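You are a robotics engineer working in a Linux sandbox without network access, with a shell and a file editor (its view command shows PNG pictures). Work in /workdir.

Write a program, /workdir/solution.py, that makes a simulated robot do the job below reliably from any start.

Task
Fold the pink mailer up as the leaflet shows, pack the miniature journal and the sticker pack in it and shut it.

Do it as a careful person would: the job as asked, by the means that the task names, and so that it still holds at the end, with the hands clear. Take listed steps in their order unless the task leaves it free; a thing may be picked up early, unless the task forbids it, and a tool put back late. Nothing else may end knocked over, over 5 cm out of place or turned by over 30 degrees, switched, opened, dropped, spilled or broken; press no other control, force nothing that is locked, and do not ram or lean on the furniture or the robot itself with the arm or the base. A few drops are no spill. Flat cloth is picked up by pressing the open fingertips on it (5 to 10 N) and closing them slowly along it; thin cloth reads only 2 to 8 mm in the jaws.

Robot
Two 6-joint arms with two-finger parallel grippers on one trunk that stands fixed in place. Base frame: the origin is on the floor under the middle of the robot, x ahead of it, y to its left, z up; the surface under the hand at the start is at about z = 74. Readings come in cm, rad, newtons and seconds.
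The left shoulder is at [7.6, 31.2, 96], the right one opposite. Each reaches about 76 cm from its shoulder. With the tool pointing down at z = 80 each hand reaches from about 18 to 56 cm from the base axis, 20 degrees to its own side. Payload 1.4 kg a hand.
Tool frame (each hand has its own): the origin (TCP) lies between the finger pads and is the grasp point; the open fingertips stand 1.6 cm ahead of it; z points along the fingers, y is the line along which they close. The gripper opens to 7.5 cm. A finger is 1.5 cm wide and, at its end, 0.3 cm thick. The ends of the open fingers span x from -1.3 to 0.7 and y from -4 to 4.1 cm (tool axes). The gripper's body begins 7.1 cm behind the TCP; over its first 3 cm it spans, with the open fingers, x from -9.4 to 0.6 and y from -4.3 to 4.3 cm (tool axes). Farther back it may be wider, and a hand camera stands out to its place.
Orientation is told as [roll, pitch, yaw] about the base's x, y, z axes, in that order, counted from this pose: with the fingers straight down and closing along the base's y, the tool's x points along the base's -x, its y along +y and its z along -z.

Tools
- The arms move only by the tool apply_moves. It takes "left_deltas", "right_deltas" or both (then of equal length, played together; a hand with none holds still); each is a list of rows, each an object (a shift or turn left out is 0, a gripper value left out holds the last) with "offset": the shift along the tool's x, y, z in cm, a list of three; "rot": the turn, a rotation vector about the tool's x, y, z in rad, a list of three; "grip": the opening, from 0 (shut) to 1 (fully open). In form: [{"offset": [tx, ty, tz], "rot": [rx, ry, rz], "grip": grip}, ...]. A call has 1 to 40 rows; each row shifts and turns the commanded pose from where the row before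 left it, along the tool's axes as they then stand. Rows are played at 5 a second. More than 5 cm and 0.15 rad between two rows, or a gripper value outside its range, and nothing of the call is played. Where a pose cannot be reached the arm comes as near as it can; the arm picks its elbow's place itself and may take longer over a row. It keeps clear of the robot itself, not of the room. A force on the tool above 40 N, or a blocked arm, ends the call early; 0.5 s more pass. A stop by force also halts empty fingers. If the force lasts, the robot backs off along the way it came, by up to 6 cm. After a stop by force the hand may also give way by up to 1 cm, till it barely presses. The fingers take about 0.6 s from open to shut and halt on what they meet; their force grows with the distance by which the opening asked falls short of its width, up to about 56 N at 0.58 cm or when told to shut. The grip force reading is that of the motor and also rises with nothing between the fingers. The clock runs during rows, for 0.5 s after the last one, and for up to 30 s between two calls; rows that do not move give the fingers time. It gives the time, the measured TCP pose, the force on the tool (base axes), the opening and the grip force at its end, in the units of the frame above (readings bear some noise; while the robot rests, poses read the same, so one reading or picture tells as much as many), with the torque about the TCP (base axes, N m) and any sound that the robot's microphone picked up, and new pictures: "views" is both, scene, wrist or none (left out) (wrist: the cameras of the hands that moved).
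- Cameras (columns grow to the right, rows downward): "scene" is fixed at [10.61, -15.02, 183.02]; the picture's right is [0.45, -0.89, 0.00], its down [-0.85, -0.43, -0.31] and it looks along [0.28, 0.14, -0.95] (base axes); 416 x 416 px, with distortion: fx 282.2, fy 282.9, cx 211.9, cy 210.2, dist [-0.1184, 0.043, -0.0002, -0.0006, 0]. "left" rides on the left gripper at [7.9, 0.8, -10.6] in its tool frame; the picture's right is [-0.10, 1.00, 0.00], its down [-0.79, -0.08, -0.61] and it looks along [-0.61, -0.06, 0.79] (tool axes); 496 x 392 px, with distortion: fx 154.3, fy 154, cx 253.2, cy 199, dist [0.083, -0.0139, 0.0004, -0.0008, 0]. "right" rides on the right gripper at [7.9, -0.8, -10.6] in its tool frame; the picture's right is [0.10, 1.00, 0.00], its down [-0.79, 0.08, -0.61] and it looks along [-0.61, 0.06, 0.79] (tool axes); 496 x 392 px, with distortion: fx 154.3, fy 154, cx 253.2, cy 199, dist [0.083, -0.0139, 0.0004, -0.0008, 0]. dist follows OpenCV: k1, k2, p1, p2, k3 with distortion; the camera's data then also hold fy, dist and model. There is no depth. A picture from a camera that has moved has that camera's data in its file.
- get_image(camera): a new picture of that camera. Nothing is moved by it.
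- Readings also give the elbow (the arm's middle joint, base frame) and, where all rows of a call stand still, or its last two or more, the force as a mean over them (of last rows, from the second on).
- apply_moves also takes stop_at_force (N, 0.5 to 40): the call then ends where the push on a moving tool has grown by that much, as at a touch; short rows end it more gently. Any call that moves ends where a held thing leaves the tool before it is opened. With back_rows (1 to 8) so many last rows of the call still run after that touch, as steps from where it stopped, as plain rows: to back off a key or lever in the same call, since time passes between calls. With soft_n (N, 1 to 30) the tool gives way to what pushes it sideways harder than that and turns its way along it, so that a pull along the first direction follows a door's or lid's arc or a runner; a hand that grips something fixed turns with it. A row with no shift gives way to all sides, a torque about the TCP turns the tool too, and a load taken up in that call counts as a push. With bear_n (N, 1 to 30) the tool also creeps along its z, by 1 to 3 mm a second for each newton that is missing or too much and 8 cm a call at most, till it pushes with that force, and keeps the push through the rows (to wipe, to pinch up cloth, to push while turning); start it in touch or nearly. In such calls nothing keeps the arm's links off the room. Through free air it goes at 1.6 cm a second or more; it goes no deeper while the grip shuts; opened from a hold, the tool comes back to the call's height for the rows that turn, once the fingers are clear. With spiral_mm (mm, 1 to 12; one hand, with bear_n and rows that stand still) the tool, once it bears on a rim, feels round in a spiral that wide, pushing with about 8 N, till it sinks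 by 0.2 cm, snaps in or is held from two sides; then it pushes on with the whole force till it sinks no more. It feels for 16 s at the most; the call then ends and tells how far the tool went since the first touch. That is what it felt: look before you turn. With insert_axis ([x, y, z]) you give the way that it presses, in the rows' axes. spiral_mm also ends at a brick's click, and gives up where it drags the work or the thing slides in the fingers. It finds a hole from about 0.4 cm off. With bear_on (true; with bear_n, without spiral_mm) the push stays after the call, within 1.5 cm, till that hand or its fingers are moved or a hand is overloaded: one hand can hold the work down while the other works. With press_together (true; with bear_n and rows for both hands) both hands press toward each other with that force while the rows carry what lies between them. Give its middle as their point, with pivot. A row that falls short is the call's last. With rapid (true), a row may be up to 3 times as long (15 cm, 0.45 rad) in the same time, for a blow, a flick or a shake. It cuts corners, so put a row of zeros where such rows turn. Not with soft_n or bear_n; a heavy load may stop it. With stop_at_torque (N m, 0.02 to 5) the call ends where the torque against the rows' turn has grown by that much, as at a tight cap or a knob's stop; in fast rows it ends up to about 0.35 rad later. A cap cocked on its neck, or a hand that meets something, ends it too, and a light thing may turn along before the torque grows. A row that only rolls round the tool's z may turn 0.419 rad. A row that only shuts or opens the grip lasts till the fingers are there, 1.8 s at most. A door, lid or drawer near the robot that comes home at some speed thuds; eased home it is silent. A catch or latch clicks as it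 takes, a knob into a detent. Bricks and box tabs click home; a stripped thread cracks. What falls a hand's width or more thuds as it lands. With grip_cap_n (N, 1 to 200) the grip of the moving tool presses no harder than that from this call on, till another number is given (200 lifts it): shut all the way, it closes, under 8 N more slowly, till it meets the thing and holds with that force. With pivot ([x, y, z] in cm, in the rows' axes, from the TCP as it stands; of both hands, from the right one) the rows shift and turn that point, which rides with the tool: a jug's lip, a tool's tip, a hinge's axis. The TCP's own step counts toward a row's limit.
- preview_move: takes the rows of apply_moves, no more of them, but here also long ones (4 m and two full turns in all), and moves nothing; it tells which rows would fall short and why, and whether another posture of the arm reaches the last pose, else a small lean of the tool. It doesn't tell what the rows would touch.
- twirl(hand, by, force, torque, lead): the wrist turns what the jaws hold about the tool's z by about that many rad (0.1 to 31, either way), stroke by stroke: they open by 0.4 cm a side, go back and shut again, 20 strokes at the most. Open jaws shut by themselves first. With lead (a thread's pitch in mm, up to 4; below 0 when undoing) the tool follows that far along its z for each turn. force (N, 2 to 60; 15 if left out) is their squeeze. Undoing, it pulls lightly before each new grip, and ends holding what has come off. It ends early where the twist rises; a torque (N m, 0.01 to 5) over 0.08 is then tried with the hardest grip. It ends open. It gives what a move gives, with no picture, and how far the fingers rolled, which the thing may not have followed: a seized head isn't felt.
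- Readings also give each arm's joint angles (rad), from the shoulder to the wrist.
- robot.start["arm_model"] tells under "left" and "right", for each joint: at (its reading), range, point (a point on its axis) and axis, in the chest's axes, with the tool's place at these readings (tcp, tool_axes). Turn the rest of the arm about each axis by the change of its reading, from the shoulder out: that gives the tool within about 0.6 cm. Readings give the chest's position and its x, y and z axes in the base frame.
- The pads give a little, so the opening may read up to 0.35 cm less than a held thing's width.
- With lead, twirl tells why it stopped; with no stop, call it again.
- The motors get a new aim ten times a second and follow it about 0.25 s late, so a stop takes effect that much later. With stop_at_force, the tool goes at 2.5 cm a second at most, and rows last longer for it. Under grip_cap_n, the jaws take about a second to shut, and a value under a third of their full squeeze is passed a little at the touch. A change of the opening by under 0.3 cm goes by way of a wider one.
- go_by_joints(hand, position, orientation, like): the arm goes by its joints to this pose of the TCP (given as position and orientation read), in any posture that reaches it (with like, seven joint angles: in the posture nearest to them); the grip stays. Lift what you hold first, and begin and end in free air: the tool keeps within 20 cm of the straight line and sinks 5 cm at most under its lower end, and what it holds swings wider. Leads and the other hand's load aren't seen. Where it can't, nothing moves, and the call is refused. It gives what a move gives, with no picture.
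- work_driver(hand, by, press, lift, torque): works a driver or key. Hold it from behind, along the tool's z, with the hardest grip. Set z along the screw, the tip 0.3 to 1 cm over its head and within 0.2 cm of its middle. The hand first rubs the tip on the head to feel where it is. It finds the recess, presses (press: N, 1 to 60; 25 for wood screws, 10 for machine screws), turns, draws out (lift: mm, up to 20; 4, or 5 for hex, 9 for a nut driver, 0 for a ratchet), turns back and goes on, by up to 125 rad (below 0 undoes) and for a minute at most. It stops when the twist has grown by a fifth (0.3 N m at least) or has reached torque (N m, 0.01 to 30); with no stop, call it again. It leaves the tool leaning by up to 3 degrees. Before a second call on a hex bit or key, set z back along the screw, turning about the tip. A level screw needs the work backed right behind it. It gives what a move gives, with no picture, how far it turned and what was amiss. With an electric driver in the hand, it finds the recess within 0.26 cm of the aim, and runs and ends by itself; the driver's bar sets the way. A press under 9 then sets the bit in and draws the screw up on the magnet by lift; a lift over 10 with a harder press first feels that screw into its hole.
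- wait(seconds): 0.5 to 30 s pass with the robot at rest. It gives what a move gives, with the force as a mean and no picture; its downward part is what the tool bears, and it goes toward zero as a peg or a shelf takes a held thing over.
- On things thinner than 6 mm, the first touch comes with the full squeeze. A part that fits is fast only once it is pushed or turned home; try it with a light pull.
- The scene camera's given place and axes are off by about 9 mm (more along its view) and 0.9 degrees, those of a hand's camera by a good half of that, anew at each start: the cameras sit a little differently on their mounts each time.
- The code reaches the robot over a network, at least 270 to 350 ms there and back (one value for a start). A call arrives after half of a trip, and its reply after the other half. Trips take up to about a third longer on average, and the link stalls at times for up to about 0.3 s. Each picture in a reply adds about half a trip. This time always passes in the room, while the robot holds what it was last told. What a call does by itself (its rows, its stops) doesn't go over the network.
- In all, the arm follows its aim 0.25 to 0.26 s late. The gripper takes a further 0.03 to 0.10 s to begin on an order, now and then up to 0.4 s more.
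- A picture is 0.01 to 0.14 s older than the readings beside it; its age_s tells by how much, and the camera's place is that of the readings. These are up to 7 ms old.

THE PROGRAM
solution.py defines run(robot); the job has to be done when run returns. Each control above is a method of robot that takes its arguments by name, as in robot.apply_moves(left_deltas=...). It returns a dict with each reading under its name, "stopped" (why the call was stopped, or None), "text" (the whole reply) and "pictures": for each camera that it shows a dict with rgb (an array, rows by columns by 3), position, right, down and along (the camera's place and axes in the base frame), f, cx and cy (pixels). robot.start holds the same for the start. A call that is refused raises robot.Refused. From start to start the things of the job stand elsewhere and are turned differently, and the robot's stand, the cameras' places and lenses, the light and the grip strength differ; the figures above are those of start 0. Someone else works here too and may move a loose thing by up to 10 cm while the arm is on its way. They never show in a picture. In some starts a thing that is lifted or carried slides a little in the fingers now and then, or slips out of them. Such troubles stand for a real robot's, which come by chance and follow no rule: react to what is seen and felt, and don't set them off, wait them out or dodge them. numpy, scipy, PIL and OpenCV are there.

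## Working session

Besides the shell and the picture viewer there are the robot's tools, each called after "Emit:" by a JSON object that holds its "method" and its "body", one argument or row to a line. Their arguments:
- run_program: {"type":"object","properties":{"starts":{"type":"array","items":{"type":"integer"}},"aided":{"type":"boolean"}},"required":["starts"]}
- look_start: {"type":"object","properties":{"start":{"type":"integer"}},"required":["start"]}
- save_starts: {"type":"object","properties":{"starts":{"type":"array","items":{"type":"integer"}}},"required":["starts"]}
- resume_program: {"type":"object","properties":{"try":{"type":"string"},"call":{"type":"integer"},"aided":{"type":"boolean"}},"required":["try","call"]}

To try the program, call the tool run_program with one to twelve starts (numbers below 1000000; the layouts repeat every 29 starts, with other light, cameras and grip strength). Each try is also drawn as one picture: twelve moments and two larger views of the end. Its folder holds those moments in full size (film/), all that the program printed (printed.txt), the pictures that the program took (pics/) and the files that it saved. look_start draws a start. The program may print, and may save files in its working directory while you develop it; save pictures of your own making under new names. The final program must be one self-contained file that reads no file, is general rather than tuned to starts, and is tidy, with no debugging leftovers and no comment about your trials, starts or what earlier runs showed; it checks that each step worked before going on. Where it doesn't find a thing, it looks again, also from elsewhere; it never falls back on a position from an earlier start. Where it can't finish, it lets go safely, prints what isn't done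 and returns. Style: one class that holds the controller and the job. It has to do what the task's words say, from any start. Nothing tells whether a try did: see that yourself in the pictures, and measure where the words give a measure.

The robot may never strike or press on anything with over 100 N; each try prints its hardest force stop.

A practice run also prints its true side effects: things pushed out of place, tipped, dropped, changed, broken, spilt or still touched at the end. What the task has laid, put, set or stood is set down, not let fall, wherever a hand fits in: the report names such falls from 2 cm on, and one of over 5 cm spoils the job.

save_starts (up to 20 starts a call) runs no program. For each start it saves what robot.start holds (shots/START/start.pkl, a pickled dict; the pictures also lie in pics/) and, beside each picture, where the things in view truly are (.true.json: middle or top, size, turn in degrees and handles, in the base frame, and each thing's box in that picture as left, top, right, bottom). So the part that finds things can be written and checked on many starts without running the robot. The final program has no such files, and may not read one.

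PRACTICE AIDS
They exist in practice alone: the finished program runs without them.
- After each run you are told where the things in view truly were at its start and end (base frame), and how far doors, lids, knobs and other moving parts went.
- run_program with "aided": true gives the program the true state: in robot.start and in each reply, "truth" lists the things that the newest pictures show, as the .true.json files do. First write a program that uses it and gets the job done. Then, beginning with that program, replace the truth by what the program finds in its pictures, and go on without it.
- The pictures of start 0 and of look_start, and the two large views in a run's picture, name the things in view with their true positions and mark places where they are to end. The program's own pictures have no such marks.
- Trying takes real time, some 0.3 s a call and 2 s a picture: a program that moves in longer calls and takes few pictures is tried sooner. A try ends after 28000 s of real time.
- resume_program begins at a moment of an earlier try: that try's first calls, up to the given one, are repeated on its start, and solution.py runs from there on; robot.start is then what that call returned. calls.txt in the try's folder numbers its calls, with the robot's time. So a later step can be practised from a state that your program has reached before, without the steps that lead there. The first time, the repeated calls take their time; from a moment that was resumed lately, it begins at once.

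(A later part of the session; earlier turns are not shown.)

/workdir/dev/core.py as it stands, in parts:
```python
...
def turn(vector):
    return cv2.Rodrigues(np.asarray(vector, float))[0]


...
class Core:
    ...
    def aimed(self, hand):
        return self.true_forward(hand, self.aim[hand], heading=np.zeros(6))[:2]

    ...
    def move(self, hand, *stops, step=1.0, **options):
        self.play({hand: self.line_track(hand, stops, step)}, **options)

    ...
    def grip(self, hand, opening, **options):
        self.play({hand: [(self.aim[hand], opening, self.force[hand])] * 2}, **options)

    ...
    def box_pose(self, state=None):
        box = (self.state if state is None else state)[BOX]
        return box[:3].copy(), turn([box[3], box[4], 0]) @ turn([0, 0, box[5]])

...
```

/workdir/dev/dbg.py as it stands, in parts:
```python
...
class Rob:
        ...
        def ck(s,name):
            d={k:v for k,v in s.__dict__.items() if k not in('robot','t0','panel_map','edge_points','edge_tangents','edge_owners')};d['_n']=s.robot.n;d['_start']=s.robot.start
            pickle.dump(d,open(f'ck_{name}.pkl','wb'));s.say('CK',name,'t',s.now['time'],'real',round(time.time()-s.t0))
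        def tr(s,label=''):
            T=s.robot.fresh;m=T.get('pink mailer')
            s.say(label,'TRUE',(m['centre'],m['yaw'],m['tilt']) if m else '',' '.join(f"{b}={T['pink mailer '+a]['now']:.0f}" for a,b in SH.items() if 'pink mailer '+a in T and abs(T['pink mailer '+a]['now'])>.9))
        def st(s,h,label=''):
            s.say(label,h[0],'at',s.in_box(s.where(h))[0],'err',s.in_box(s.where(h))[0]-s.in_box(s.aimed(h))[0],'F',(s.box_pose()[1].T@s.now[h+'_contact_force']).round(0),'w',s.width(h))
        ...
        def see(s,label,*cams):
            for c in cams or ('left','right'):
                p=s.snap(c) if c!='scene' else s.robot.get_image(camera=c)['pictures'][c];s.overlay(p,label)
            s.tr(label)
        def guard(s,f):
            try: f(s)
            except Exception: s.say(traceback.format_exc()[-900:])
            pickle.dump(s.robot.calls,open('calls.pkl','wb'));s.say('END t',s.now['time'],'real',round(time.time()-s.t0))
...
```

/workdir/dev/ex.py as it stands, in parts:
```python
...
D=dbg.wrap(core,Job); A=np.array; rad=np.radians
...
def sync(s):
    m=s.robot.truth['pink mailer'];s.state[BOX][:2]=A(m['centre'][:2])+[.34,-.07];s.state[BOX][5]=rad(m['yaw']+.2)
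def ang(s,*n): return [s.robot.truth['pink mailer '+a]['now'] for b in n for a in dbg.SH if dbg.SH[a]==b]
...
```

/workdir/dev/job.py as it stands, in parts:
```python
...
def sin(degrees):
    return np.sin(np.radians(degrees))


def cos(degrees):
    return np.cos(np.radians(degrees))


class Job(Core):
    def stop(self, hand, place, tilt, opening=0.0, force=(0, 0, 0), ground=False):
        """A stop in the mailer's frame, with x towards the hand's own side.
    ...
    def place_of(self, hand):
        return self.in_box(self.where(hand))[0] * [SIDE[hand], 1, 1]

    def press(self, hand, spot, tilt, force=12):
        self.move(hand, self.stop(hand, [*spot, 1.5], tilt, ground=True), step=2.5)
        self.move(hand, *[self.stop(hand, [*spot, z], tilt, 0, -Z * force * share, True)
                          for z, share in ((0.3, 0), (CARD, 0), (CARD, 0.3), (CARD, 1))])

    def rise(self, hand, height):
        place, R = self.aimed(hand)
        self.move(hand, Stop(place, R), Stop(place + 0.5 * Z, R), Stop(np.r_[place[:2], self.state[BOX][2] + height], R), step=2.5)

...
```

```bash
cd /workdir; cat runs/025_start1/solution.py; cut -c1-160 runs/025_start1/log.txt | head -50; sed -n 312,325p dev/core.py
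```

```text
import sys; sys.path.insert(0,'/workdir/dev')
from ex import *
def exp(s):
    h='right';s.rise('left',2);s.press('left',[4,0],(35,0,60),15);sync(s);s.ck('hold')
    for t0,t1,w,f in (((0,-5,90),(0,12,90),0,4),((0,12,90),(0,12,90),0,4),((0,15,90),(0,15,90),2,4),((0,30,90),(0,30,90),2,4),((20,-5,90),(20,12,90),0,4),((0,0,90),(0,0,90),0,4)):
        def at(d,z,t,F=0*Z): return s.stop(h,[4,-11.9+d+w/2*cos(t[1]),z+w/2*sin(t[1])],t,w,F,True)
        s.move(h,at(-.6,1.5,t0),step=2.5);s.move(h,at(-.6,.35,t0),at(-.6,.05,t0),at(-.6,0,t0,-2*Z));z0=pos(s,h)[2]
        s.move(h,*[at(0,0,t0,4.5*Y-1.5*Z)]*2,step=.2);s.st(h,(t0,t1,w,f,round(z0,2)))
        s.move(h,at(0,0,t1,f*Y-1.5*Z))
        for a in (6,12,20,30,40):
            s.move(h,at(5.9-5.9*cos(a),5.9*sin(a),t1,f*A([0,cos(a),-sin(a)])+min(a/15,1)*1*A([0,sin(a),cos(a)])),step=.3);s.st(h,(a,ang(s,'F')))
            if a>6 and ang(s,'F')[0]<a/3: break
        s.move(h,at(-1.5,4,t0),at(-1,6,t0),step=2);s.tr();s.move(h,at(1,6,t0),at(1,.3,t0),at(1,.17,t0,-3*Z),at(1,.17,t0),at(1,2,t0),step=2);sync(s);s.tr()
def pos(s,h): return s.place_of(h)
def run(robot): D(robot,'/workdir/runs/022_start1/ck_hold.pkl').guard(exp)
[98] CK hold t 230.0 real 8
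[101] ((0, -5, 90), (0, 12, 90), 0, 4, np.float64(0.31)) r at [  4.12 -11.71   0.29] err [0.12 0.18 0.07] F [ 3. -9.  4.] w 0.0
[103] (6, [1.9]) r at [  4.12 -11.69   0.73] err [ 0.12  0.17 -0.1 ] F [-2. -1. -4.] w 0.0
[104] (12, [1.2]) r at [  3.27 -10.11   2.16] err [-0.73  1.66  0.71] F [-1. -1. -5.] w 0.0
[105]  TRUE ([38.7, -0.5, 74.1], -86.0, 0) F=1
[106]  TRUE ([38.7, -0.5, 74.1], -86.0, 0) 
[109] ((0, 12, 90), (0, 12, 90), 0, 4, np.float64(0.32)) r at [  4.15 -11.85   0.37] err [0.16 0.04 0.15] F [  4. -11.   5.] w 0.0
[111] (6, [2.7]) r at [  4.16 -11.79   0.69] err [ 0.16  0.07 -0.15] F [-1. -6. -5.] w 0.0
[112] (12, [0.9]) r at [ 3.54 -9.78  2.34] err [-0.45  1.98  0.89] F [-0. -1. -4.] w 0.0
[113]  TRUE ([38.7, -0.5, 74.1], -86.0, 0) 
[114]  TRUE ([38.7, -0.5, 74.1], -86.0, 0) 
[117] ((0, 15, 90), (0, 15, 90), 2, 4, np.float64(0.62)) r at [  3.95 -10.64   0.67] err [-0.05  0.29  0.19] F [ 4. -9.  4.] w 2.04
[119] (6, [3.0]) r at [  3.97 -10.57   1.03] err [-0.03  0.33 -0.07] F [ 0. -5. -5.] w 2.03
[120] (12, [0.9]) r at [ 3.44 -8.83  2.69] err [-0.56  1.97  0.98] F [-1. -2. -4.] w 2.0
[121]  TRUE ([38.8, -0.5, 74.1], -85.0, 0) 
[122]  TRUE ([38.8, -0.5, 74.1], -85.0, 0) 
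[125] TEXT stops so far: 1, the hardest at 40 N
[125] TEXT stopped in row 4 (right hand): the force on the tool passed its limit at 40 N (the readings are from after the stop); the commanded pose is now the m
[125] Traceback (most recent call last):
  File "/workdir/dev/dbg.py", line 63, in guard
    try: f(s)
         ~^^^
  File "solution.py", line 8, in exp
    s.move(h,*[at(0,0,t0,4.5*Y-1.5*Z)]*2,step=.2);s.st(h,(t0,t1,w,f,round(z0,2)))
    ~~~~~~^^^^^^^^^^^^^^^^^^^^^^^^^^^^^^^^^^^^^^^
  File "/workdir/dev/core.py", line 315, in move
    self.play({hand: self.line_track(hand, stops, step)}, **options)
    ~~~~~~~~~^^^^^^^^^^^^^^^^^^^^^^^^^^^^^^^^^^^^^^^^^^^^^^^^^^^^^^^
  File "/workdir/dev/core.py", line 238, in play
    self.after_move(tracks)
    ~~~~~~~~~~~~~~~^^^^^^^^
  File "/workdir/dev/core.py", line 246, in after_move
    raise Trouble(f"a move ended early ({self.now['stopped'] or short[0]})")
core.Trouble: a move ended early (stopped in row 4 (right hand): the force on the tool passed its limit at 40 N (the readings are from after the stop); the comm

[125] END t 275.1 real 95
        return [(start + (goal - start) * share, opening, np.zeros(3)) for share in shares / shares[-1]]

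    def move(self, hand, *stops, step=1.0, **options):
        self.play({hand: self.line_track(hand, stops, step)}, **options)

    def move_both(self, stops, step=1.0, **options):
        self.play({hand: self.line_track(hand, own, step) for hand, own in stops.items()}, **options)

    def swing(self, stops, **options):
        self.play({hand: self.joint_track(hand, stop) for hand, stop in stops.items()}, **options)
        for hand in stops:
            self.learn_servo(hand)

    def grip(self, hand, opening, **options):
```

```bash
cd /workdir; cat > solution.py <<'E'
import sys; sys.path.insert(0,'/workdir/dev')
from ex import *
def exp(s):
    h='right'
    for lean_,f,step,down in ((0,8,.5,2),(0,8,3,2),(0,4,3,1.5),(0,12,.5,3),(-8,8,.5,2),(8,8,.5,1.5)):
        t=(0,lean_,90)
        def at(d,z,F=0*Z): return s.stop(h,[4,-11.9+d,z],t,0,F,True)
        s.move(h,at(-.6,1.5),step=2.5);s.move(h,at(-.6,.35),at(-.6,.05),at(-.6,0,-2*Z));z0=pos(s,h)[2]
        s.move(h,at(0,0,4.5*Y-1.5*Z),at(0,0,4.5*Y-1.5*Z),at(0,0,f*Y-down*Z),step=.2);s.st(h,(t,f,step,round(z0,2)))
        s.move(h,at(0,1,f*Y+Z),at(.4,2.2,f*.6*Y+Z),step=step);s.st(h,ang(s,'F'))
        s.move(h,at(-1.5,4),at(-1,7),step=2);s.tr()
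        if ang(s,'F')[0]>3: s.ck('up%d'%s.robot.n)
        s.move(h,at(4,7),at(3,.3),at(3,.17,-6*Z),at(3,.17),at(3,3),step=2);sync(s);s.tr()
def pos(s,h): return s.place_of(h)
def run(robot): D(robot,'/workdir/runs/025_start1/ck_hold.pkl').guard(exp)
E
```

```text
(no output)
```

Emit:
{"method": "resume_program", "body": {
  "try": "025_start1",
  "call": 98,
  "aided": true
}}

```text
start 1: the program ran to its end; ended at 269 s after 21 calls; force stops 0; side effects: mailer is still touched; mailer front is still touched; picture: runs/027_start1/film.png
truly, at the start (base frame, cm): pink mailer middle [37.6, -0.7, 74.1], turned -84.0 degrees; miniature journal middle [31.5, 42.5, 74.9], turned 28.0 degrees; pink mailer inside top [38.0, -0.7, 74.3], turned -84.0 degrees; sticker pack middle [26.7, -28.2, 74.8], turned 44.0 degrees; pink mailer right front ear middle [30.2, -13.7, 74.1], turned to -0.0 degrees (shut 90.0, open 0.0); pink mailer left inner wall middle [35.6, 18.5, 74.1], turned to 0.0 degrees (shut 90.0, open 0.0); pink mailer left wall top middle [35.9, 15.3, 74.1], turned to 0.0 degrees (shut 90.0, open 0.0); pink mailer left outer wall middle [36.2, 12.0, 74.1], turned to -0.0 degrees (shut 90.0, open 0.0); pink mailer right outer wall middle [38.9, -13.4, 74.1], turned to -0.0 degrees (shut 90.0, open 0.0); pink mailer right wall top middle [39.2, -16.7, 74.1], turned to 0.0 degrees (shut 90.0, open 0.0); pink mailer right inner wall middle [39.6, -19.9, 74.1], turned to 0.0 degrees (shut 90.0, open 0.0); pink mailer left front ear middle [27.6, 10.4, 74.1], turned to -0.0 degrees (shut 90.0, open 0.0); pink mailer left back ear middle [45.0, 12.2, 74.1], turned to 0.0 degrees (shut 90.0, open 0.0); pink mailer front wall middle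 [28.8, -1.6, 74.1], turned to 0.0 degrees (shut 90.0, open 0.0); pink mailer right back ear middle [47.5, -11.8, 74.1], turned to 0.0 degrees (shut 90.0, open 0.0); pink mailer left lid wing middle [54.0, 11.9, 74.1], turned to 0.0 degrees (shut 90.0, open 0.0)
truly, at the end (base frame, cm): pink mailer middle [40.4, 0.0, 74.1], turned -79.0 degrees; miniature journal middle [31.5, 42.5, 74.9], turned 28.0 degrees; pink mailer inside top [40.8, 0.1, 74.3], turned -79.0 degrees; sticker pack middle [26.7, -28.2, 74.8], turned 44.0 degrees; pink mailer front wall middle [31.7, -1.6, 74.2], turned to 0.1 degrees (shut 90.0, open 0.0); pink mailer left outer wall middle [38.0, 12.6, 74.2], turned to 0.9 degrees (shut 90.0, open 0.0); pink mailer right front ear middle [34.0, -13.5, 74.2], turned to 0.0 degrees (shut 90.0, open 0.0); pink mailer back wall middle [49.1, 1.6, 74.2], turned to 0.0 degrees (shut 90.0, open 0.0); pink mailer left front ear middle [29.6, 10.3, 74.2], turned to 0.1 degrees (shut 90.0, open 0.0); pink mailer left wall top middle [37.4, 15.8, 74.3], turned to 0.1 degrees (shut 90.0, open 0.0); pink mailer left back ear middle [46.7, 13.5, 74.2], turned to 0.0 degrees (shut 90.0, open 0.0); pink mailer left inner wall middle [36.8, 19.0, 74.3], turned to -0.0 degrees (shut 90.0, open 0.0); pink mailer right outer wall middle [42.7, -12.6, 74.2], turned to 0.1 degrees (shut 90.0, open 0.0); pink mailer right wall top middle [43.3, -15.8, 74.2], turned to 0.1 degrees (shut 90.0, open 0.0); pink mailer lid middle [57.6, 3.2, 74.2], turned to -0.1 degrees (shut 90.0, open 0.0); pink mailer left lid wing middle [55.7, 13.9, 74.2], turned to 0.0 degrees (shut 90.0, open 0.0)
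truly, parts that move: pink mailer right front ear turns from 90 (shut) to 0 (open) degrees: -0 at the start, -0 to -0 on the way, 0 at the end; pink mailer left inner wall turns from 90 (shut) to 0 (open) degrees: 0 at the start, 0 to 0 on the way, -0 at the end; pink mailer left wall top turns from 90 (shut) to 0 (open) degrees: 0 at the start, 0 to 0.2 on the way, 0.1 at the end; pink mailer left outer wall turns from 90 (shut) to 0 (open) degrees: -0 at the start, -0 to 0.9 on the way, 0.9 at the end; pink mailer right outer wall turns from 90 (shut) to 0 (open) degrees: -0 at the start, -0 to 0.1 on the way, 0.1 at the end; pink mailer right wall top turns from 90 (shut) to 0 (open) degrees: 0 at the start, 0 to 0.1 on the way, 0.1 at the end; pink mailer right inner wall turns from 90 (shut) to 0 (open) degrees: 0 at the start, 0 to 0 on the way, -0 at the end; pink mailer left front ear turns from 90 (shut) to 0 (open) degrees: -0 at the start, -0 to 0.1 on the way, 0.1 at the end
```

```bash
cd /workdir; dev/L
```

```text
/workdir/runs/027_start1
[101] ((0, 0, 90), 8, 0.5, np.float64(0.3)) r at [  4.11 -11.46   0.31] err [0.11 0.44 0.08] F [  3. -12.   4.] w 0.0
[102] [0.0] r at [ 2.99 -8.    3.51] err [-1.01  3.49  1.09] F [ 1. -2. -3.] w 0.0
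[103]  TRUE ([39.0, -0.4, 74.1], -85.0, 0) 
[104]  TRUE ([39.0, -0.4, 74.1], -85.0, 0) 
[107] ((0, 0, 90), 8, 3, np.float64(0.28)) r at [  4.39 -11.49   0.31] err [0.4  0.4  0.09] F [  5. -14.   4.] w 0.0
[108] [0.0] r at [ 3.02 -8.12  3.73] err [-0.98  3.37  1.31] F [-0. -1. -2.] w 0.0
[109]  TRUE ([39.3, -0.3, 74.1], -84.0, 0) 
[110]  TRUE ([39.3, -0.3, 74.1], -84.0, 0) 
[113] ((0, 0, 90), 4, 3, np.float64(0.3)) r at [  4.4  -11.74   0.3 ] err [0.4  0.15 0.08] F [ 2. -8.  4.] w 0.0
[114] [0.3] r at [ 3.23 -9.69  3.14] err [-0.77  1.81  0.72] F [-1. -1. -3.] w 0.0
[115]  TRUE ([39.3, -0.3, 74.1], -83.0, 0) 
[116]  TRUE ([39.3, -0.3, 74.1], -83.0, 0) 
[119] TEXT right hand out of reach, approached as far as the arm can: row 6 (row 6: the arm would meet the other arm; short by 0.4 cm and 0.017 rad)
[119] ile "/workdir/dev/dbg.py", line 63, in guard
    try: f(s)
         ~^^^
  File "solution.py", line 9, in exp
    s.move(h,at(0,0,4.5*Y-1.5*Z),at(0,0,4.5*Y-1.5*Z),at(0,0,f*Y-down*Z),step=.2);s.st(h,(t,f,step,round(z0,2)))
    ~~~~~~^^^^^^^^^^^^^^^^^^^^^^^^^^^^^^^^^^^^^^^^^^^^^^^^^^^^^^^^^^^^^^^^^^^^^^
  File "/workdir/dev/core.py", line 315, in move
    self.play({hand: self.line_track(hand, stops, step)}, **options)
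    ~~~~~~~~~^^^^^^^^^^^^^^^^^^^^^^^^^^^^^^^^^^^^^^^^^^^^^^^^^^^^^^^
  File "/workdir/dev/core.py", line 238, in play
    self.after_move(tracks)
    ~~~~~~~~~~~~~~~^^^^^^^^
  File "/workdir/dev/core.py", line 246, in after_move
    raise Trouble(f"a move ended early ({self.now['stopped'] or short[0]})")
core.Trouble: a move ended early (right hand out of reach, approached as far as the arm can: row 6 (row 6: the arm would meet the other arm; short by 0.4 cm and 0.017 rad))
[119] END t 268.8 real 79
```

```bash
cd /workdir; cat > solution.py <<'E'
import sys; sys.path.insert(0,'/workdir/dev')
from ex import *
def exp(s):
    h='right';s.rise('left',2);s.press('left',[5,2],(45,0,30),12);sync(s);s.ck('hold')
    for lean_,cap in ((6,1),(6,2),(6,3),(6,1.5)):
        t=(0,lean_,90);w=5
        def at(d,z,F=0*Z): return s.stop(h,[3,-11.8+d+w/2*cos(lean_),z+w/2*sin(lean_)],t,w,F,True)
        s.move(h,at(-.6,1.5),step=2.5,grip_cap_n=200);s.move(h,at(-.6,.35),at(-.6,.05),at(-.6,0,-2*Z),grip_cap_n=cap);s.st(h,(lean_,cap))
        s.move(h,at(0,0,3*Y-1.5*Z),at(0.5,0,3*Y-1.5*Z),step=.2);s.st(h)
        s.move(h,at(0.5,0,3*Y-1*Z),at(0.5,0,3*Y-.5*Z),at(0.5,0,3*Y));s.st(h)
        for a in (6,12,20,30):
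            s.move(h,at(.5+5.9-5.9*cos(a),5.9*sin(a),3*A([0,cos(a),-sin(a)])+min(a/15,1)*1*A([0,sin(a),cos(a)])),step=.3);s.st(h,(a,ang(s,'F'),s.now['right_finger_force']))
            if a>6 and ang(s,'F')[0]<a/3: break
        s.move(h,at(-1.5,4),at(-1,7),step=2);s.tr()
        if ang(s,'F')[0]>3: s.ck('up%d'%s.robot.n)
        s.move(h,at(2,7),at(2,.3),at(2,.17,-4*Z),at(2,.17),at(2,3),step=2);sync(s);s.tr()
def pos(s,h): return s.place_of(h)
def run(robot): D(robot,'/workdir/runs/025_start1/ck_hold.pkl').guard(exp)
E
```

```text
(no output)
```

Emit:
{"method": "resume_program", "body": {
  "try": "025_start1",
  "call": 98,
  "aided": true
}}

```text
start 1: the program ran to its end; ended at 293 s after 35 calls; force stops 0; side effects: mailer is still touched; picture: runs/028_start1/film.png
truly, at the start (base frame, cm): pink mailer middle [37.6, -0.7, 74.1], turned -84.0 degrees; miniature journal middle [31.5, 42.5, 74.9], turned 28.0 degrees; pink mailer inside top [38.0, -0.7, 74.3], turned -84.0 degrees; sticker pack middle [26.7, -28.2, 74.8], turned 44.0 degrees; pink mailer right front ear middle [30.2, -13.7, 74.1], turned to -0.0 degrees (shut 90.0, open 0.0); pink mailer left inner wall middle [35.6, 18.5, 74.1], turned to 0.0 degrees (shut 90.0, open 0.0); pink mailer left wall top middle [35.9, 15.3, 74.1], turned to 0.0 degrees (shut 90.0, open 0.0); pink mailer left outer wall middle [36.2, 12.0, 74.1], turned to -0.0 degrees (shut 90.0, open 0.0); pink mailer right outer wall middle [38.9, -13.4, 74.1], turned to -0.0 degrees (shut 90.0, open 0.0); pink mailer right wall top middle [39.2, -16.7, 74.1], turned to 0.0 degrees (shut 90.0, open 0.0); pink mailer right inner wall middle [39.6, -19.9, 74.1], turned to 0.0 degrees (shut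 90.0, open 0.0); pink mailer left front ear middle [27.6, 10.4, 74.1], turned to -0.0 degrees (shut 90.0, open 0.0); pink mailer left back ear middle [45.0, 12.2, 74.1], turned to 0.0 degrees (shut 90.0, open 0.0); pink mailer front wall middle [28.8, -1.6, 74.1], turned to 0.0 degrees (shut 90.0, open 0.0); pink mailer right back ear middle [47.5, -11.8, 74.1], turned to 0.0 degrees (shut 90.0, open 0.0); pink mailer left lid wing middle [54.0, 11.9, 74.1], turned to 0.0 degrees (shut 90.0, open 0.0)
truly, at the end (base frame, cm): pink mailer middle [39.1, -0.6, 74.1], turned -84.0 degrees; miniature journal middle [31.5, 42.5, 74.9], turned 28.0 degrees; pink mailer inside top [39.5, -0.6, 74.3], turned -84.0 degrees; sticker pack middle [26.7, -28.2, 74.8], turned 44.0 degrees; pink mailer front wall middle [30.3, -1.6, 74.1], turned to 0.0 degrees (shut 90.0, open 0.0); pink mailer left outer wall middle [37.7, 12.1, 74.2], turned to 0.0 degrees (shut 90.0, open 0.0); pink mailer back wall middle [47.9, 0.4, 74.2], turned to 0.0 degrees (shut 90.0, open 0.0); pink mailer left back ear middle [46.4, 12.4, 74.2], turned to 0.0 degrees (shut 90.0, open 0.0); pink mailer left wall top middle [37.3, 15.4, 74.2], turned to 0.1 degrees (shut 90.0, open 0.0); pink mailer right front ear middle [31.7, -13.6, 74.2], turned to 0.0 degrees (shut 90.0, open 0.0); pink mailer left front ear middle [29.1, 10.5, 74.2], turned to 0.0 degrees (shut 90.0, open 0.0); pink mailer right outer wall middle [40.5, -13.3, 74.2], turned to 0.1 degrees (shut 90.0, open 0.0); pink mailer left inner wall middle [37.0, 18.6, 74.2], turned to -0.0 degrees (shut 90.0, open 0.0); pink mailer right wall top middle [40.8, -16.6, 74.2], turned to 0.1 degrees (shut 90.0, open 0.0); pink mailer left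 lid wing middle [55.5, 12.1, 74.2], turned to 0.0 degrees (shut 90.0, open 0.0); pink mailer lid middle [56.5, 1.3, 74.2], turned to -0.0 degrees (shut 90.0, open 0.0)
truly, parts that move: pink mailer right front ear turns from 90 (shut) to 0 (open) degrees: -0 at the start, -0 to -0 on the way, 0 at the end; pink mailer left inner wall turns from 90 (shut) to 0 (open) degrees: 0 at the start, 0 to 0 on the way, -0 at the end; pink mailer left wall top turns from 90 (shut) to 0 (open) degrees: 0 at the start, 0 to 0.2 on the way, 0.1 at the end; pink mailer left outer wall turns from 90 (shut) to 0 (open) degrees: -0 at the start, -0 to 0.1 on the way, 0 at the end; pink mailer right outer wall turns from 90 (shut) to 0 (open) degrees: -0 at the start, -0 to 0.1 on the way, 0.1 at the end; pink mailer right wall top turns from 90 (shut) to 0 (open) degrees: 0 at the start, 0 to 0.1 on the way, 0.1 at the end; pink mailer right inner wall turns from 90 (shut) to 0 (open) degrees: 0 at the start, 0 to 0 on the way, 0 at the end; pink mailer left front ear turns from 90 (shut) to 0 (open) degrees: -0 at the start, -0 to -0 on the way, 0 at the end
```

```bash
cd /workdir; dev/L
```

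```text
/workdir/runs/028_start1
[101] CK hold t 235.8 real 7
[103] (6, 1) r at [  2.97 -10.02   0.6 ] err [-0.03 -0.11  0.12] F [-2.  2.  7.] w 4.98
[104]  r at [ 3.05 -9.12  0.61] err [ 0.05 -0.31  0.12] F [  4. -10.   4.] w 5.02
[105]  r at [ 3.07 -9.13  0.58] err [ 0.07 -0.32  0.1 ] F [ 2. -8.  4.] w 5.02
[106] (6, [2.5], 1.6) r at [ 3.1  -8.97  0.88] err [ 0.1  -0.19 -0.22] F [-2. -3. -6.] w 5.01
[107] (12, [0.7], 0.0) r at [ 2.81 -7.33  2.28] err [-0.19  1.35  0.57] F [-1. -1. -4.] w 4.98
[108]  TRUE ([38.8, -0.5, 74.1], -85.0, 0) 
[109]  TRUE ([38.8, -0.5, 74.1], -85.0, 0) 
[111] (6, 2) r at [  3.12 -10.08   0.62] err [ 0.12 -0.17  0.13] F [-2.  4.  7.] w 4.97
[112]  r at [ 3.23 -9.23  0.54] err [ 0.24 -0.43  0.05] F [  5. -10.   4.] w 5.01
[113]  r at [ 3.12 -9.14  0.58] err [ 0.12 -0.33  0.1 ] F [  4. -10.   3.] w 5.02
[114] (6, [1.5], 1.5) r at [ 3.15 -9.12  0.78] err [ 0.16 -0.35 -0.32] F [ 0. -5. -5.] w 5.01
[115] (12, [1.1], 0.1) r at [ 2.62 -7.04  2.37] err [-0.38  1.64  0.66] F [-0. -1. -4.] w 4.98
[116]  TRUE ([38.9, -0.6, 74.1], -85.0, 0) F=1
[117]  TRUE ([38.9, -0.6, 74.1], -85.0, 0) 
[119] (6, 3) r at [  3.19 -10.28   0.58] err [ 0.19 -0.38  0.1 ] F [1. 1. 8.] w 4.98
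[120]  r at [ 3.2  -9.11  0.57] err [ 0.2  -0.31  0.08] F [  4. -10.   4.] w 5.01
[121]  r at [ 3.17 -9.08  0.59] err [ 0.17 -0.27  0.11] F [  3. -10.   4.] w 5.02
[122] (6, [2.3], 2.1) r at [ 3.19 -9.04  0.88] err [ 0.2  -0.26 -0.22] F [-1. -5. -4.] w 5.01
[123] (12, [1.0], 0.0) r at [ 2.56 -7.11  2.4 ] err [-0.43  1.57  0.69] F [-1. -1. -3.] w 4.98
[124]  TRUE ([39.0, -0.6, 74.1], -84.0, 0) F=1
[125]  TRUE ([39.0, -0.6, 74.1], -84.0, 0) 
[127] (6, 1.5) r at [  3.26 -10.24   0.55] err [ 0.26 -0.34  0.07] F [1. 1. 7.] w 4.98
[128]  r at [ 3.24 -9.13  0.59] err [ 0.24 -0.32  0.11] F [ 5. -9.  3.] w 5.01
[129]  r at [ 3.27 -9.17  0.52] err [ 0.27 -0.36  0.04] F [  2. -10.   3.] w 5.02
[130] (6, [1.9], 1.8) r at [ 3.27 -9.07  0.82] err [ 0.27 -0.3  -0.28] F [-1. -5. -6.] w 5.01
[131] (12, [1.0], 0.1) r at [ 2.51 -7.28  2.27] err [-0.49  1.4   0.56] F [-0. -0. -3.] w 4.98
[132]  TRUE ([39.1, -0.6, 74.1], -84.0, 0) F=1
[133]  TRUE ([39.1, -0.6, 74.1], -84.0, 0) 
[133] END t 292.5 real 125
```

```bash
cd /workdir; cat > solution.py <<'E'
import sys; sys.path.insert(0,'/workdir/dev')
from ex import *
def exp(s):
    h='right';lean_=5;t=(0,lean_,90);w=5
    def at(d,z,F=0*Z): return s.stop(h,[3,-11.8+d+w/2*cos(lean_),z+w/2*sin(lean_)],t,w,F,True)
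    for f in (4.5,6,7,8,8,8):
        s.move(h,at(-.6,1.5),step=2.5);s.move(h,at(-.6,.35),at(-.6,.05),at(-.6,0,-2*Z))
        s.move(h,at(0,0,4.5*Y-1.5*Z),at(0,0,f*Y-1.5*Z),at(0,0,f*Y-.5*Z),at(0,0,f*Y),step=.2);s.st(h,(f,s.now['right_finger_force']))
        for a in (4,8,12,16,22,30):
            s.move(h,at(5.9-5.9*cos(a),5.9*sin(a),(f-1.5)*A([0,cos(a),-sin(a)])+min(a/15,1)*1*A([0,sin(a),cos(a)])),step=.3);s.st(h,(a,ang(s,'F'),s.now['right_finger_force']))
            if s.now['right_finger_force']<.4: break
        s.move(h,at(-1.5,4),at(-1,7),step=2);s.tr();sync(s)
        if ang(s,'F')[0]>6: s.ck('up');break
def pos(s,h): return s.place_of(h)
def run(robot): D(robot,'/workdir/runs/028_start1/ck_hold.pkl').guard(exp)
E
```

```text
(no output)
```

Emit:
{"method": "resume_program", "body": {
  "try": "028_start1",
  "call": 101,
  "aided": true
}}

```text
start 1: the program ran to its end; ended at 310 s after 49 calls; force stops 0; side effects: mailer is still touched; picture: runs/029_start1/film.png
truly, at the start (base frame, cm): pink mailer middle [37.6, -0.7, 74.1], turned -84.0 degrees; miniature journal middle [31.5, 42.5, 74.9], turned 28.0 degrees; pink mailer inside top [38.0, -0.7, 74.3], turned -84.0 degrees; sticker pack middle [26.7, -28.2, 74.8], turned 44.0 degrees; pink mailer right front ear middle [30.2, -13.7, 74.1], turned to -0.0 degrees (shut 90.0, open 0.0); pink mailer left inner wall middle [35.6, 18.5, 74.1], turned to 0.0 degrees (shut 90.0, open 0.0); pink mailer left wall top middle [35.9, 15.3, 74.1], turned to 0.0 degrees (shut 90.0, open 0.0); pink mailer left outer wall middle [36.2, 12.0, 74.1], turned to -0.0 degrees (shut 90.0, open 0.0); pink mailer right outer wall middle [38.9, -13.4, 74.1], turned to -0.0 degrees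 (shut 90.0, open 0.0); pink mailer right wall top middle [39.2, -16.7, 74.1], turned to 0.0 degrees (shut 90.0, open 0.0); pink mailer right inner wall middle [39.6, -19.9, 74.1], turned to 0.0 degrees (shut 90.0, open 0.0); pink mailer left front ear middle [27.6, 10.4, 74.1], turned to -0.0 degrees (shut 90.0, open 0.0); pink mailer left back ear middle [45.0, 12.2, 74.1], turned to 0.0 degrees (shut 90.0, open 0.0); pink mailer front wall middle [28.8, -1.6, 74.1], turned to 0.0 degrees (shut 90.0, open 0.0); pink mailer right back ear middle [47.5, -11.8, 74.1], turned to 0.0 degrees (shut 90.0, open 0.0); pink mailer left lid wing middle [54.0, 11.9, 74.1], turned to 0.0 degrees (shut 90.0, open 0.0)
truly, at the end (base frame, cm): pink mailer middle [40.6, -0.5, 74.1], turned -78.0 degrees; miniature journal middle [31.5, 42.5, 74.9], turned 28.0 degrees; pink mailer inside top [41.0, -0.4, 74.3], turned -78.0 degrees; sticker pack middle [26.7, -28.2, 74.8], turned 44.0 degrees; pink mailer left outer wall middle [37.9, 12.0, 74.2], turned to 0.1 degrees (shut 90.0, open 0.0); pink mailer back wall middle [49.3, 1.4, 74.2], turned to 0.0 degrees (shut 90.0, open 0.0); pink mailer left back ear middle [46.6, 13.2, 74.2], turned to 0.0 degrees (shut 90.0, open 0.0); pink mailer front wall middle [32.0, -2.4, 74.2], turned to 0.1 degrees (shut 90.0, open 0.0); pink mailer left wall top middle [37.2, 15.2, 74.2], turned to 0.1 degrees (shut 90.0, open 0.0); pink mailer left front ear middle [29.5, 9.5, 74.2], turned to 0.0 degrees (shut 90.0, open 0.0); pink mailer right front ear middle [34.6, -14.2, 74.2], turned to 0.0 degrees (shut 90.0, open 0.0); pink mailer left inner wall middle [36.5, 18.4, 74.2], turned to -0.0 degrees (shut 90.0, open 0.0); pink mailer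 left lid wing middle [55.6, 13.8, 74.2], turned to 0.0 degrees (shut 90.0, open 0.0); pink mailer lid middle [57.8, 3.2, 74.2], turned to -0.0 degrees (shut 90.0, open 0.0); pink mailer right outer wall middle [43.3, -13.0, 74.2], turned to 0.1 degrees (shut 90.0, open 0.0); pink mailer right back ear middle [51.7, -10.5, 74.2], turned to 0.0 degrees (shut 90.0, open 0.0)
truly, parts that move: pink mailer right front ear turns from 90 (shut) to 0 (open) degrees: -0 at the start, -0 to -0 on the way, 0 at the end; pink mailer left inner wall turns from 90 (shut) to 0 (open) degrees: 0 at the start, 0 to 0 on the way, -0 at the end; pink mailer left wall top turns from 90 (shut) to 0 (open) degrees: 0 at the start, 0 to 0.2 on the way, 0.1 at the end; pink mailer left outer wall turns from 90 (shut) to 0 (open) degrees: -0 at the start, -0 to 0.2 on the way, 0.1 at the end; pink mailer right outer wall turns from 90 (shut) to 0 (open) degrees: -0 at the start, -0 to 0.1 on the way, 0.1 at the end; pink mailer right wall top turns from 90 (shut) to 0 (open) degrees: 0 at the start, 0 to 0.1 on the way, 0.1 at the end; pink mailer right inner wall turns from 90 (shut) to 0 (open) degrees: 0 at the start, 0 to 0 on the way, 0 at the end; pink mailer left front ear turns from 90 (shut) to 0 (open) degrees: -0 at the start, -0 to -0 on the way, 0 at the end
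```

```bash
cd /workdir; dev/L
```

```text
/workdir/runs/029_start1
[104] (4.5, 2.4) r at [ 3.12 -8.99  0.61] err [0.13 0.31 0.17] F [  4. -10.   2.] w 5.02
[105] (4, [0.7], 2.0) r at [ 3.14 -9.05  0.66] err [ 0.15  0.24 -0.19] F [-1. -3. -6.] w 5.01
[106] (8, [3.6], 1.4) r at [ 3.14 -8.94  1.01] err [ 0.14  0.3  -0.25] F [-1. -4. -6.] w 5.01
[107] (12, [0.8], 0.2) r at [ 2.72 -7.49  2.36] err [-0.28  1.68  0.69] F [-0. -1. -3.] w 4.98
[108]  TRUE ([38.7, -0.5, 74.1], -86.0, 0) 
[111] (6, 3.0) r at [ 3.32 -8.93  0.61] err [0.32 0.38 0.17] F [  6. -11.   2.] w 5.03
[112] (4, [0.9], 1.6) r at [ 3.33 -8.92  0.65] err [ 0.33  0.36 -0.2 ] F [-1. -5. -5.] w 5.02
[113] (8, [3.8], 1.8) r at [ 3.38 -8.93  0.97] err [ 0.38  0.32 -0.29] F [ 0. -5. -6.] w 5.01
[114] (12, [6.3], 2.0) r at [ 3.48 -8.83  1.22] err [ 0.48  0.34 -0.45] F [ 1. -5. -7.] w 5.01
[115] (16, [0.1], 0.1) r at [ 3.3  -8.18  1.87] err [ 0.3   0.89 -0.2 ] F [ 1. -2. -5.] w 4.98
[116]  TRUE ([39.0, -0.6, 74.1], -84.0, 0) 
[119] (7, 2.8) r at [ 3.23 -8.87  0.65] err [0.23 0.44 0.21] F [  6. -11.   3.] w 5.03
[120] (4, [0.7], 2.5) r at [ 3.35 -8.78  0.7 ] err [ 0.35  0.51 -0.15] F [-0. -4. -6.] w 5.02
[121] (8, [2.8], 1.8) r at [ 3.37 -8.8   0.9 ] err [ 0.37  0.45 -0.36] F [ 1. -5. -6.] w 5.02
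[122] (12, [5.2], 1.5) r at [ 3.35 -8.77  1.18] err [ 0.35  0.4  -0.49] F [ 1. -6. -6.] w 5.02
[123] (16, [0.4], 0.1) r at [ 2.13 -6.02  3.1 ] err [-0.87  3.05  1.03] F [-1.  0. -3.] w 4.98
[124]  TRUE ([39.3, -0.6, 74.1], -83.0, 0) 
[127] (8, 3.0) r at [ 3.27 -8.61  0.65] err [0.27 0.69 0.21] F [  6. -12.   2.] w 5.03
[128] (4, [0.8], 2.6) r at [ 3.35 -8.52  0.7 ] err [ 0.35  0.77 -0.15] F [ 1. -5. -5.] w 5.02
[129] (8, [3.2], 2.2) r at [ 3.36 -8.54  0.95] err [ 0.36  0.71 -0.31] F [ 2. -6. -6.] w 5.02
[130] (12, [5.8], 2.1) r at [ 3.39 -8.47  1.23] err [ 0.39  0.7  -0.44] F [ 1. -7. -7.] w 5.02
[131] (16, [7.6], 2.1) r at [ 3.43 -8.41  1.43] err [ 0.43  0.66 -0.64] F [ 1. -6. -8.] w 5.02
[132] (22, [0.0], 0.0) r at [ 1.63 -5.11  3.96] err [-1.37  3.76  1.31] F [-0. -0. -2.] w 4.98
[133]  TRUE ([39.9, -0.6, 74.1], -81.0, 0) 
[136] (8, 3.1) r at [ 3.04 -8.81  0.58] err [0.04 0.49 0.14] F [  6. -13.   2.] w 5.04
[137] (4, [0.1], 2.7) r at [ 3.13 -8.72  0.62] err [ 0.13  0.57 -0.23] F [ 1. -5. -6.] w 5.03
[138] (8, [2.6], 2.3) r at [ 3.12 -8.71  0.88] err [ 0.12  0.54 -0.38] F [ 1. -5. -6.] w 5.02
[139] (12, [4.7], 2.8) r at [ 3.17 -8.71  1.13] err [ 0.17  0.47 -0.53] F [ 1. -5. -7.] w 5.02
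[140] (16, [0.4], 0.0) r at [ 1.86 -5.61  3.16] err [-1.14  3.46  1.1 ] F [-1.  1. -2.] w 4.98
[141]  TRUE ([40.2, -0.5, 74.1], -79.0, 0) 
[144] (8, 2.7) r at [ 3.07 -8.81  0.57] err [0.07 0.49 0.13] F [  5. -12.   2.] w 5.03
[145] (4, [0.9], 2.8) r at [ 3.11 -8.73  0.71] err [ 0.11  0.56 -0.14] F [-1. -4. -6.] w 5.03
[146] (8, [3.5], 2.3) r at [ 3.19 -8.72  0.96] err [ 0.19  0.53 -0.3 ] F [-0. -5. -6.] w 5.03
[147] (12, [5.7], 2.8) r at [ 3.12 -8.63  1.24] err [ 0.12  0.54 -0.43] F [ 1. -6. -6.] w 5.02
[148] (16, [7.6], 2.4) r at [ 3.23 -8.59  1.37] err [ 0.23  0.48 -0.69] F [ 2. -5. -7.] w 5.02
[149] (22, [0.1], 0.0) r at [ 1.42 -4.91  3.69] err [-1.58  3.97  1.04] F [-2. -3. -5.] w 4.98
[150]  TRUE ([40.6, -0.5, 74.1], -78.0, 0) 
[150] END t 310.0 real 160
```

```bash
cd /workdir; cat > solution.py <<'E'
import sys; sys.path.insert(0,'/workdir/dev')
from ex import *
def exp(s):
    h='right';lean_=4;t=(lean_,0,0);w=6
    def ff(): return s.now['right_finger_force']
    def at(d,z,F=0*Z): return s.stop(h,[22.15-d-w/2*cos(lean_),0.5,z+w/2*sin(lean_)],t,w,F,True)
    s.move(h,s.stop(h,[15,-9,5],(0,0,40),w),at(-.6,1.5),step=2.5);s.move(h,at(-.6,.35),at(-.6,.05),at(-.6,0,-2*Z));s.st(h,ff())
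    s.move(h,at(0,0,-4.5*X-1.5*Z),at(0,0,-4.5*X-1.5*Z),at(0,0,-4.5*X-.5*Z),at(0,0,-4*X),step=.2);s.st(h,ff())
    for a in (6,12,20,30,40,52):
        s.move(h,at(10-10*cos(a),10*sin(a),3*A([-cos(a),0,-sin(a)])+min(a/30,1)*1.5*A([-sin(a),0,cos(a)])),step=.5);s.st(h,(a,ang(s,'Ro','Rt','Ri'),ff()))
    s.move(h,at(-1,9),at(-3,8),step=2);s.move(h,s.stop(h,[25,0,5],(50,0,0),3),step=2);s.tr();sync(s);s.ck('set')
    T=(52,0,0);w=3;yp=-1
    def low(x,z,w,T=T): return s.stop(h,[x-w/2*cos(T[0]),yp,z+w/2*sin(T[0])],T,w)
    s.move(h,low(23.5,.55,w),low(20.3,.55,w));s.st(h,ff());s.see('under','right')
    s.move(h,low(19.9,2,w),low(19.5,3.15,w,(60,0,0)),low(19.5,3.15,1.5,(60,0,0)),low(19.5,3.15,0,(60,0,0)));s.grip(h,0);s.st(h,ff());s.see('pinch','right')
    s.rise('left',3);s.tr();s.ck('pinch')
    crank(s,h,-1);crank(s,h,1)
def crank(s,h,sg):
    s.press('left',[3,sg*7],(35,0,0),15);p,R=s.aimed(h);o=s.at([0,sg*5.9,.1],np.eye(3));ax=-sg*o.axes[:,0]
    for a in (10,20,30,40,45,30,20,10,0):
        Q=turn(ax*rad(a));s.move(h,Stop(o.place+Q@(p-o.place),Q@R));s.st(h,(a,ang(s,'F','B'),s.now['right_finger_force'],s.box_pose()[1].T@s.now['right_torque']));s.tr()
        if a==45: s.see('crank','left','right','scene')
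        if a==20 and 'up' in dir(): s.rise('left',5)
        if a==45: up=1
    s.see('after','left','scene')
def run(robot): D(robot,'/workdir/runs/028_start1/ck_hold.pkl').guard(exp)
E
```

```text
(no output)
```

Emit:
{"method": "resume_program", "body": {
  "try": "028_start1",
  "call": 101,
  "aided": true
}}

```text
start 1: the program ran to its end; ended at 299 s after 38 calls; force stops 0; side effects: mailer back is still touched; mailer right inner is still touched; picture: runs/030_start1/film.png
truly, at the start (base frame, cm): pink mailer middle [37.6, -0.7, 74.1], turned -84.0 degrees; miniature journal middle [31.5, 42.5, 74.9], turned 28.0 degrees; pink mailer inside top [38.0, -0.7, 74.3], turned -84.0 degrees; sticker pack middle [26.7, -28.2, 74.8], turned 44.0 degrees; pink mailer right front ear middle [30.2, -13.7, 74.1], turned to -0.0 degrees (shut 90.0, open 0.0); pink mailer left inner wall middle [35.6, 18.5, 74.1], turned to 0.0 degrees (shut 90.0, open 0.0); pink mailer left wall top middle [35.9, 15.3, 74.1], turned to 0.0 degrees (shut 90.0, open 0.0); pink mailer left outer wall middle [36.2, 12.0, 74.1], turned to -0.0 degrees (shut 90.0, open 0.0); pink mailer right outer wall middle [38.9, -13.4, 74.1], turned to -0.0 degrees (shut 90.0, open 0.0); pink mailer right wall top middle [39.2, -16.7, 74.1], turned to 0.0 degrees (shut 90.0, open 0.0); pink mailer right inner wall middle [39.6, -19.9, 74.1], turned to 0.0 degrees (shut 90.0, open 0.0); pink mailer left front ear middle [27.6, 10.4, 74.1], turned to -0.0 degrees (shut 90.0, open 0.0); pink mailer left back ear middle [45.0, 12.2, 74.1], turned to 0.0 degrees (shut 90.0, open 0.0); pink mailer front wall middle [28.8, -1.6, 74.1], turned to 0.0 degrees (shut 90.0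, open 0.0); pink mailer right back ear middle [47.5, -11.8, 74.1], turned to 0.0 degrees (shut 90.0, open 0.0); pink mailer left lid wing middle [54.0, 11.9, 74.1], turned to 0.0 degrees (shut 90.0, open 0.0)
truly, at the end (base frame, cm): pink mailer middle [38.6, -0.6, 76.1], turned -84.0 degrees; miniature journal middle [31.5, 42.5, 74.9], turned 28.0 degrees; pink mailer inside top [39.1, -0.6, 76.1], turned -84.0 degrees; sticker pack middle [26.7, -28.2, 74.8], turned 44.0 degrees; pink mailer right inner wall middle [41.4, -19.2, 78.7], turned to 2.3 degrees (shut 90.0, open 0.0); pink mailer back wall middle [47.1, 0.3, 74.1], turned to 19.5 degrees (shut 90.0, open 0.0); pink mailer right wall top middle [40.6, -16.4, 77.2], turned to 16.8 degrees (shut 90.0, open 0.0); pink mailer right outer wall middle [40.1, -13.3, 76.6], turned to 9.8 degrees (shut 90.0, open 0.0); pink mailer left back ear middle [45.7, 12.3, 74.2], turned to 0.5 degrees (shut 90.0, open 0.0); pink mailer lid middle [55.7, 1.2, 74.2], turned to 0.1 degrees (shut 90.0, open 0.0); pink mailer right front ear middle [32.0, -13.5, 79.7], turned to 0.1 degrees (shut 90.0, open 0.0); pink mailer left outer wall middle [37.4, 12.1, 76.2], turned to 2.5 degrees (shut 90.0, open 0.0); pink mailer left lid wing middle [54.7, 12.0, 74.2], turned to 0.5 degrees (shut 90.0, open 0.0); pink mailer right back ear middle [48.2, -11.8, 74.2], turned to 0.1 degrees (shut 90.0, open 0.0); pink mailer left wall top middle [37.1, 15.4, 76.4], turned to 0.1 degrees (shut 90.0, open 0.0); pink mailer front wall middle [30.7, -1.4, 79.7], turned to 14.3 degrees (shut 90.0, open 0.0)
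truly, parts that move: pink mailer right front ear turns from 90 (shut) to 0 (open) degrees: -0 at the start, -0 to 0.1 on the way, 0.1 at the end; pink mailer left inner wall turns from 90 (shut) to 0 (open) degrees: 0 at the start, 0 to 0 on the way, -0 at the end; pink mailer left wall top turns from 90 (shut) to 0 (open) degrees: 0 at the start, 0 to 0.2 on the way, 0.1 at the end; pink mailer left outer wall turns from 90 (shut) to 0 (open) degrees: -0 at the start, -0 to 4.7 on the way, 2.5 at the end; pink mailer right outer wall turns from 90 (shut) to 0 (open) degrees: -0 at the start, -0 to 18.3 on the way, 9.8 at the end; pink mailer right wall top turns from 90 (shut) to 0 (open) degrees: 0 at the start, 0 to 35.4 on the way, 16.8 at the end; pink mailer right inner wall turns from 90 (shut) to 0 (open) degrees: 0 at the start, -1 to 14.3 on the way, 2.3 at the end; pink mailer left front ear turns from 90 (shut) to 0 (open) degrees: -0 at the start, -0 to 0.8 on the way, 0.8 at the end
```

```bash
cd /workdir; dev/L; dev/V 3 .5 0
```

```text
/workdir/runs/030_start1
[103] 0.0 r at [19.82  0.32  0.41] err [ 0.06 -0.19 -0.02] F [-0.  1.  7.] w 5.99
[104] 2.0 r at [19.04  0.28  0.51] err [-0.12 -0.23  0.08] F [ 5. -5.  5.] w 6.03
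[105] (6, [3.3, 1.6, 1.3], 2.0) r at [19.03  0.3   1.51] err [-0.08 -0.2   0.03] F [ 5. -0. -5.] w 6.03
[106] (12, [5.7, 4.1, 3.6], 1.8) r at [18.9   0.35  2.49] err [-0.04 -0.16 -0.02] F [ 5. -0. -4.] w 6.03
[107] (20, [8.8, 8.1, 7.4], 1.7) r at [18.46  0.29  3.94] err [-0.1  -0.21  0.09] F [ 5. -1. -4.] w 6.03
[108] (30, [13.0, 12.1, 11.1], 1.1) r at [17.8   0.26  5.43] err [-0.02 -0.25  0.  ] F [ 5. -1. -3.] w 6.03
[109] (40, [17.0, 17.2, 14.1], 1.5) r at [16.82  0.28  6.83] err [ 0.   -0.22 -0.02] F [ 5.  0. -4.] w 6.02
[110] (52, [18.3, 35.4, 14.3], 0.8) r at [15.07  0.35  8.17] err [-0.25 -0.16 -0.14] F [ 3. -1. -3.] w 6.01
[112]  TRUE ([38.6, -0.5, 74.1], -86.0, 0) Ro=2 Rt=12 Ri=-1
[112] CK set t 260.0 real 50
[113] 0.0 r at [19.39 -1.27  1.69] err [ 0.01 -0.27 -0.04] F [ 4.  6. -4.] w 3.0
[114] under TRUE ([38.6, -0.5, 74.1], -86.0, 0) Ro=3 Rt=12
[116] 56.6 r at [19.44 -1.08  2.98] err [-0.06 -0.08 -0.17] F [-6. -6.  3.] w 0.2
[117] pinch TRUE ([38.6, -0.5, 74.1], -86.0, 0) Ro=10 Rt=18 Ri=3
[118]  TRUE ([38.5, -0.6, 74.2], -86.0, 0) Ro=9 Rt=18 Ri=3
[118] CK pinch t 268.8 real 73
[121] (10, [9.1, -0.2], 56.6, array([-0.37, -0.14,  0.2 ])) r at [19.5  -1.77  3.96] err [-0.01 -0.17  0.  ] F [ 3.  7. -3.] w 0.2
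[121]  TRUE ([38.4, -0.7, 75.1], -86.0, 9) F=9 Lo=1 Ro=11 Rt=17 Ri=2
[122] (20, [18.8, -0.2], 56.9, array([-0.48, -0.23,  0.25])) r at [19.5  -2.52  4.56] err [-0.   -0.19 -0.08] F [ 3.  7. -4.] w 0.2
[122]  TRUE ([38.2, -0.7, 76.0], -86.0, 19) F=19 Lo=3 Ro=11 Rt=17 Ri=2
[123] (30, [27.9, -0.2], 56.5, array([-0.75, -0.36,  0.38])) r at [19.5  -3.33  5.11] err [-0.   -0.15 -0.08] F [ 1.  7. -2.] w 0.21
[123]  TRUE ([37.8, -0.7, 76.9], -86.0, 28) F=28 Lo=4 Ro=11 Rt=17 Ri=2
[124] (40, [30.1, -0.5], 57.3, array([-1.43, -0.28,  0.29])) r at [19.67 -5.04  5.39] err [ 0.16 -0.94 -0.2 ] F [ 4.  8. -1.] w 0.23
[124]  TRUE ([37.3, -1.2, 77.1], -89.0, 30) F=30 Lo=4 Ro=13 Rt=16 Ri=1
[125] (45, [31.0, -0.5], 57.1, array([-1.74, -0.22,  0.22])) r at [19.63 -5.74  5.38] err [ 0.13 -1.15 -0.34] F [ 5.  8. -1.] w 0.29
[125]  TRUE ([37.1, -1.4, 77.2], -90.0, 31) F=31 Lo=5 Ro=13 Rt=16 Ri=1
[128] crank TRUE ([37.1, -1.4, 77.2], -90.0, 31) F=31 Lo=5 Ro=13 Rt=16 Ri=1
[129] (30, [24.3, -0.5], 56.5, array([-0.03,  0.28, -0.65])) r at [19.65 -3.54  5.06] err [ 0.15 -0.36 -0.13] F [-3. -4.  2.] w 0.21
[129]  TRUE ([37.9, -1.0, 76.6], -87.0, 24) F=24 Lo=4 Ro=14 Rt=15
[130] (20, [16.5, -0.5], 56.2, array([ 0.13,  0.21, -0.65])) r at [19.63 -2.56  4.61] err [ 0.12 -0.22 -0.03] F [-3. -5.  2.] w 0.21
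[130]  TRUE ([38.3, -0.9, 75.8], -87.0, 16) F=16 Lo=3 Ro=14 Rt=15
[132] (10, [14.4, -0.6], 56.9, array([ 0.16,  0.09, -0.08])) r at [19.37 -1.57  3.97] err [-0.14  0.03  0.02] F [-2. -6.  2.] w 0.2
[132]  TRUE ([38.3, -0.5, 75.2], -85.0, 9) F=14 Ro=9 Rt=17 Ri=3
[133] (0, [14.4, 0.6], 57.5, array([ 0.26,  0.07, -0.04])) r at [19.42 -0.9   3.17] err [-0.08  0.09  0.02] F [-3. -6.  2.] w 0.2
[133]  TRUE ([38.3, -0.6, 74.3], -84.0, 1) F=14 Ro=9 Rt=18 Ri=3
[135] after TRUE ([38.3, -0.6, 74.3], -84.0, 1) F=14 Ro=9 Rt=18 Ri=3
[138] (10, [14.3, 10.1], 56.9, array([ 0.29,  0.02, -0.19])) r at [19.37 -0.29  4.11] err [-0.13  0.07 -0.19] F [-4. -7.  3.] w 0.2
[138]  TRUE ([38.3, -0.6, 75.2], -84.0, 10) F=14 B=10 Lo=1 Ro=10 Rt=17 Ri=3
[139] (20, [14.3, 19.3], 56.6, array([ 0.42, -0.04, -0.25])) r at [19.44  0.61  4.99] err [-0.06  0.15 -0.33] F [ -3. -10.   3.] w 0.2
[139]  TRUE ([38.6, -0.6, 76.1], -84.0, 19) F=14 B=19 Lo=2 Ro=10 Rt=17 Ri=2
[139] Traceback (most recent call last):
  File "/workdir/dev/dbg.py", line 63, in guard
    try: f(s)
         ~^^^
  File "solution.py", line 17, in exp
    crank(s,h,-1);crank(s,h,1)
                  ~~~~~^^^^^^^
  File "solution.py", line 21, in crank
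    Q=turn(ax*rad(a));s.move(h,Stop(o.place+Q@(p-o.place),Q@R));s.st(h,(a,ang(s,'F','B'),s.now['right_finger_force'],s.box_pose()[1].T@s.now['right_torque']));s.tr()
                      ~~~~~~^^^^^^^^^^^^^^^^^^^^^^^^^^^^^^^^^^^
  File "/workdir/dev/core.py", line 315, in move
    self.play({hand: self.line_track(hand, stops, step)}, **options)
                     ~~~~~~~~~~~~~~~^^^^^^^^^^^^^^^^^^^
  File "/workdir/dev/core.py", line 297, in line_track
    raise Trouble(f"the {hand} hand cannot reach {np.round(stop.place, 1)}")
core.Trouble: the right hand cannot reach [ 41.8 -19.9  80.3]
[139] END t 298.8 real 147
```

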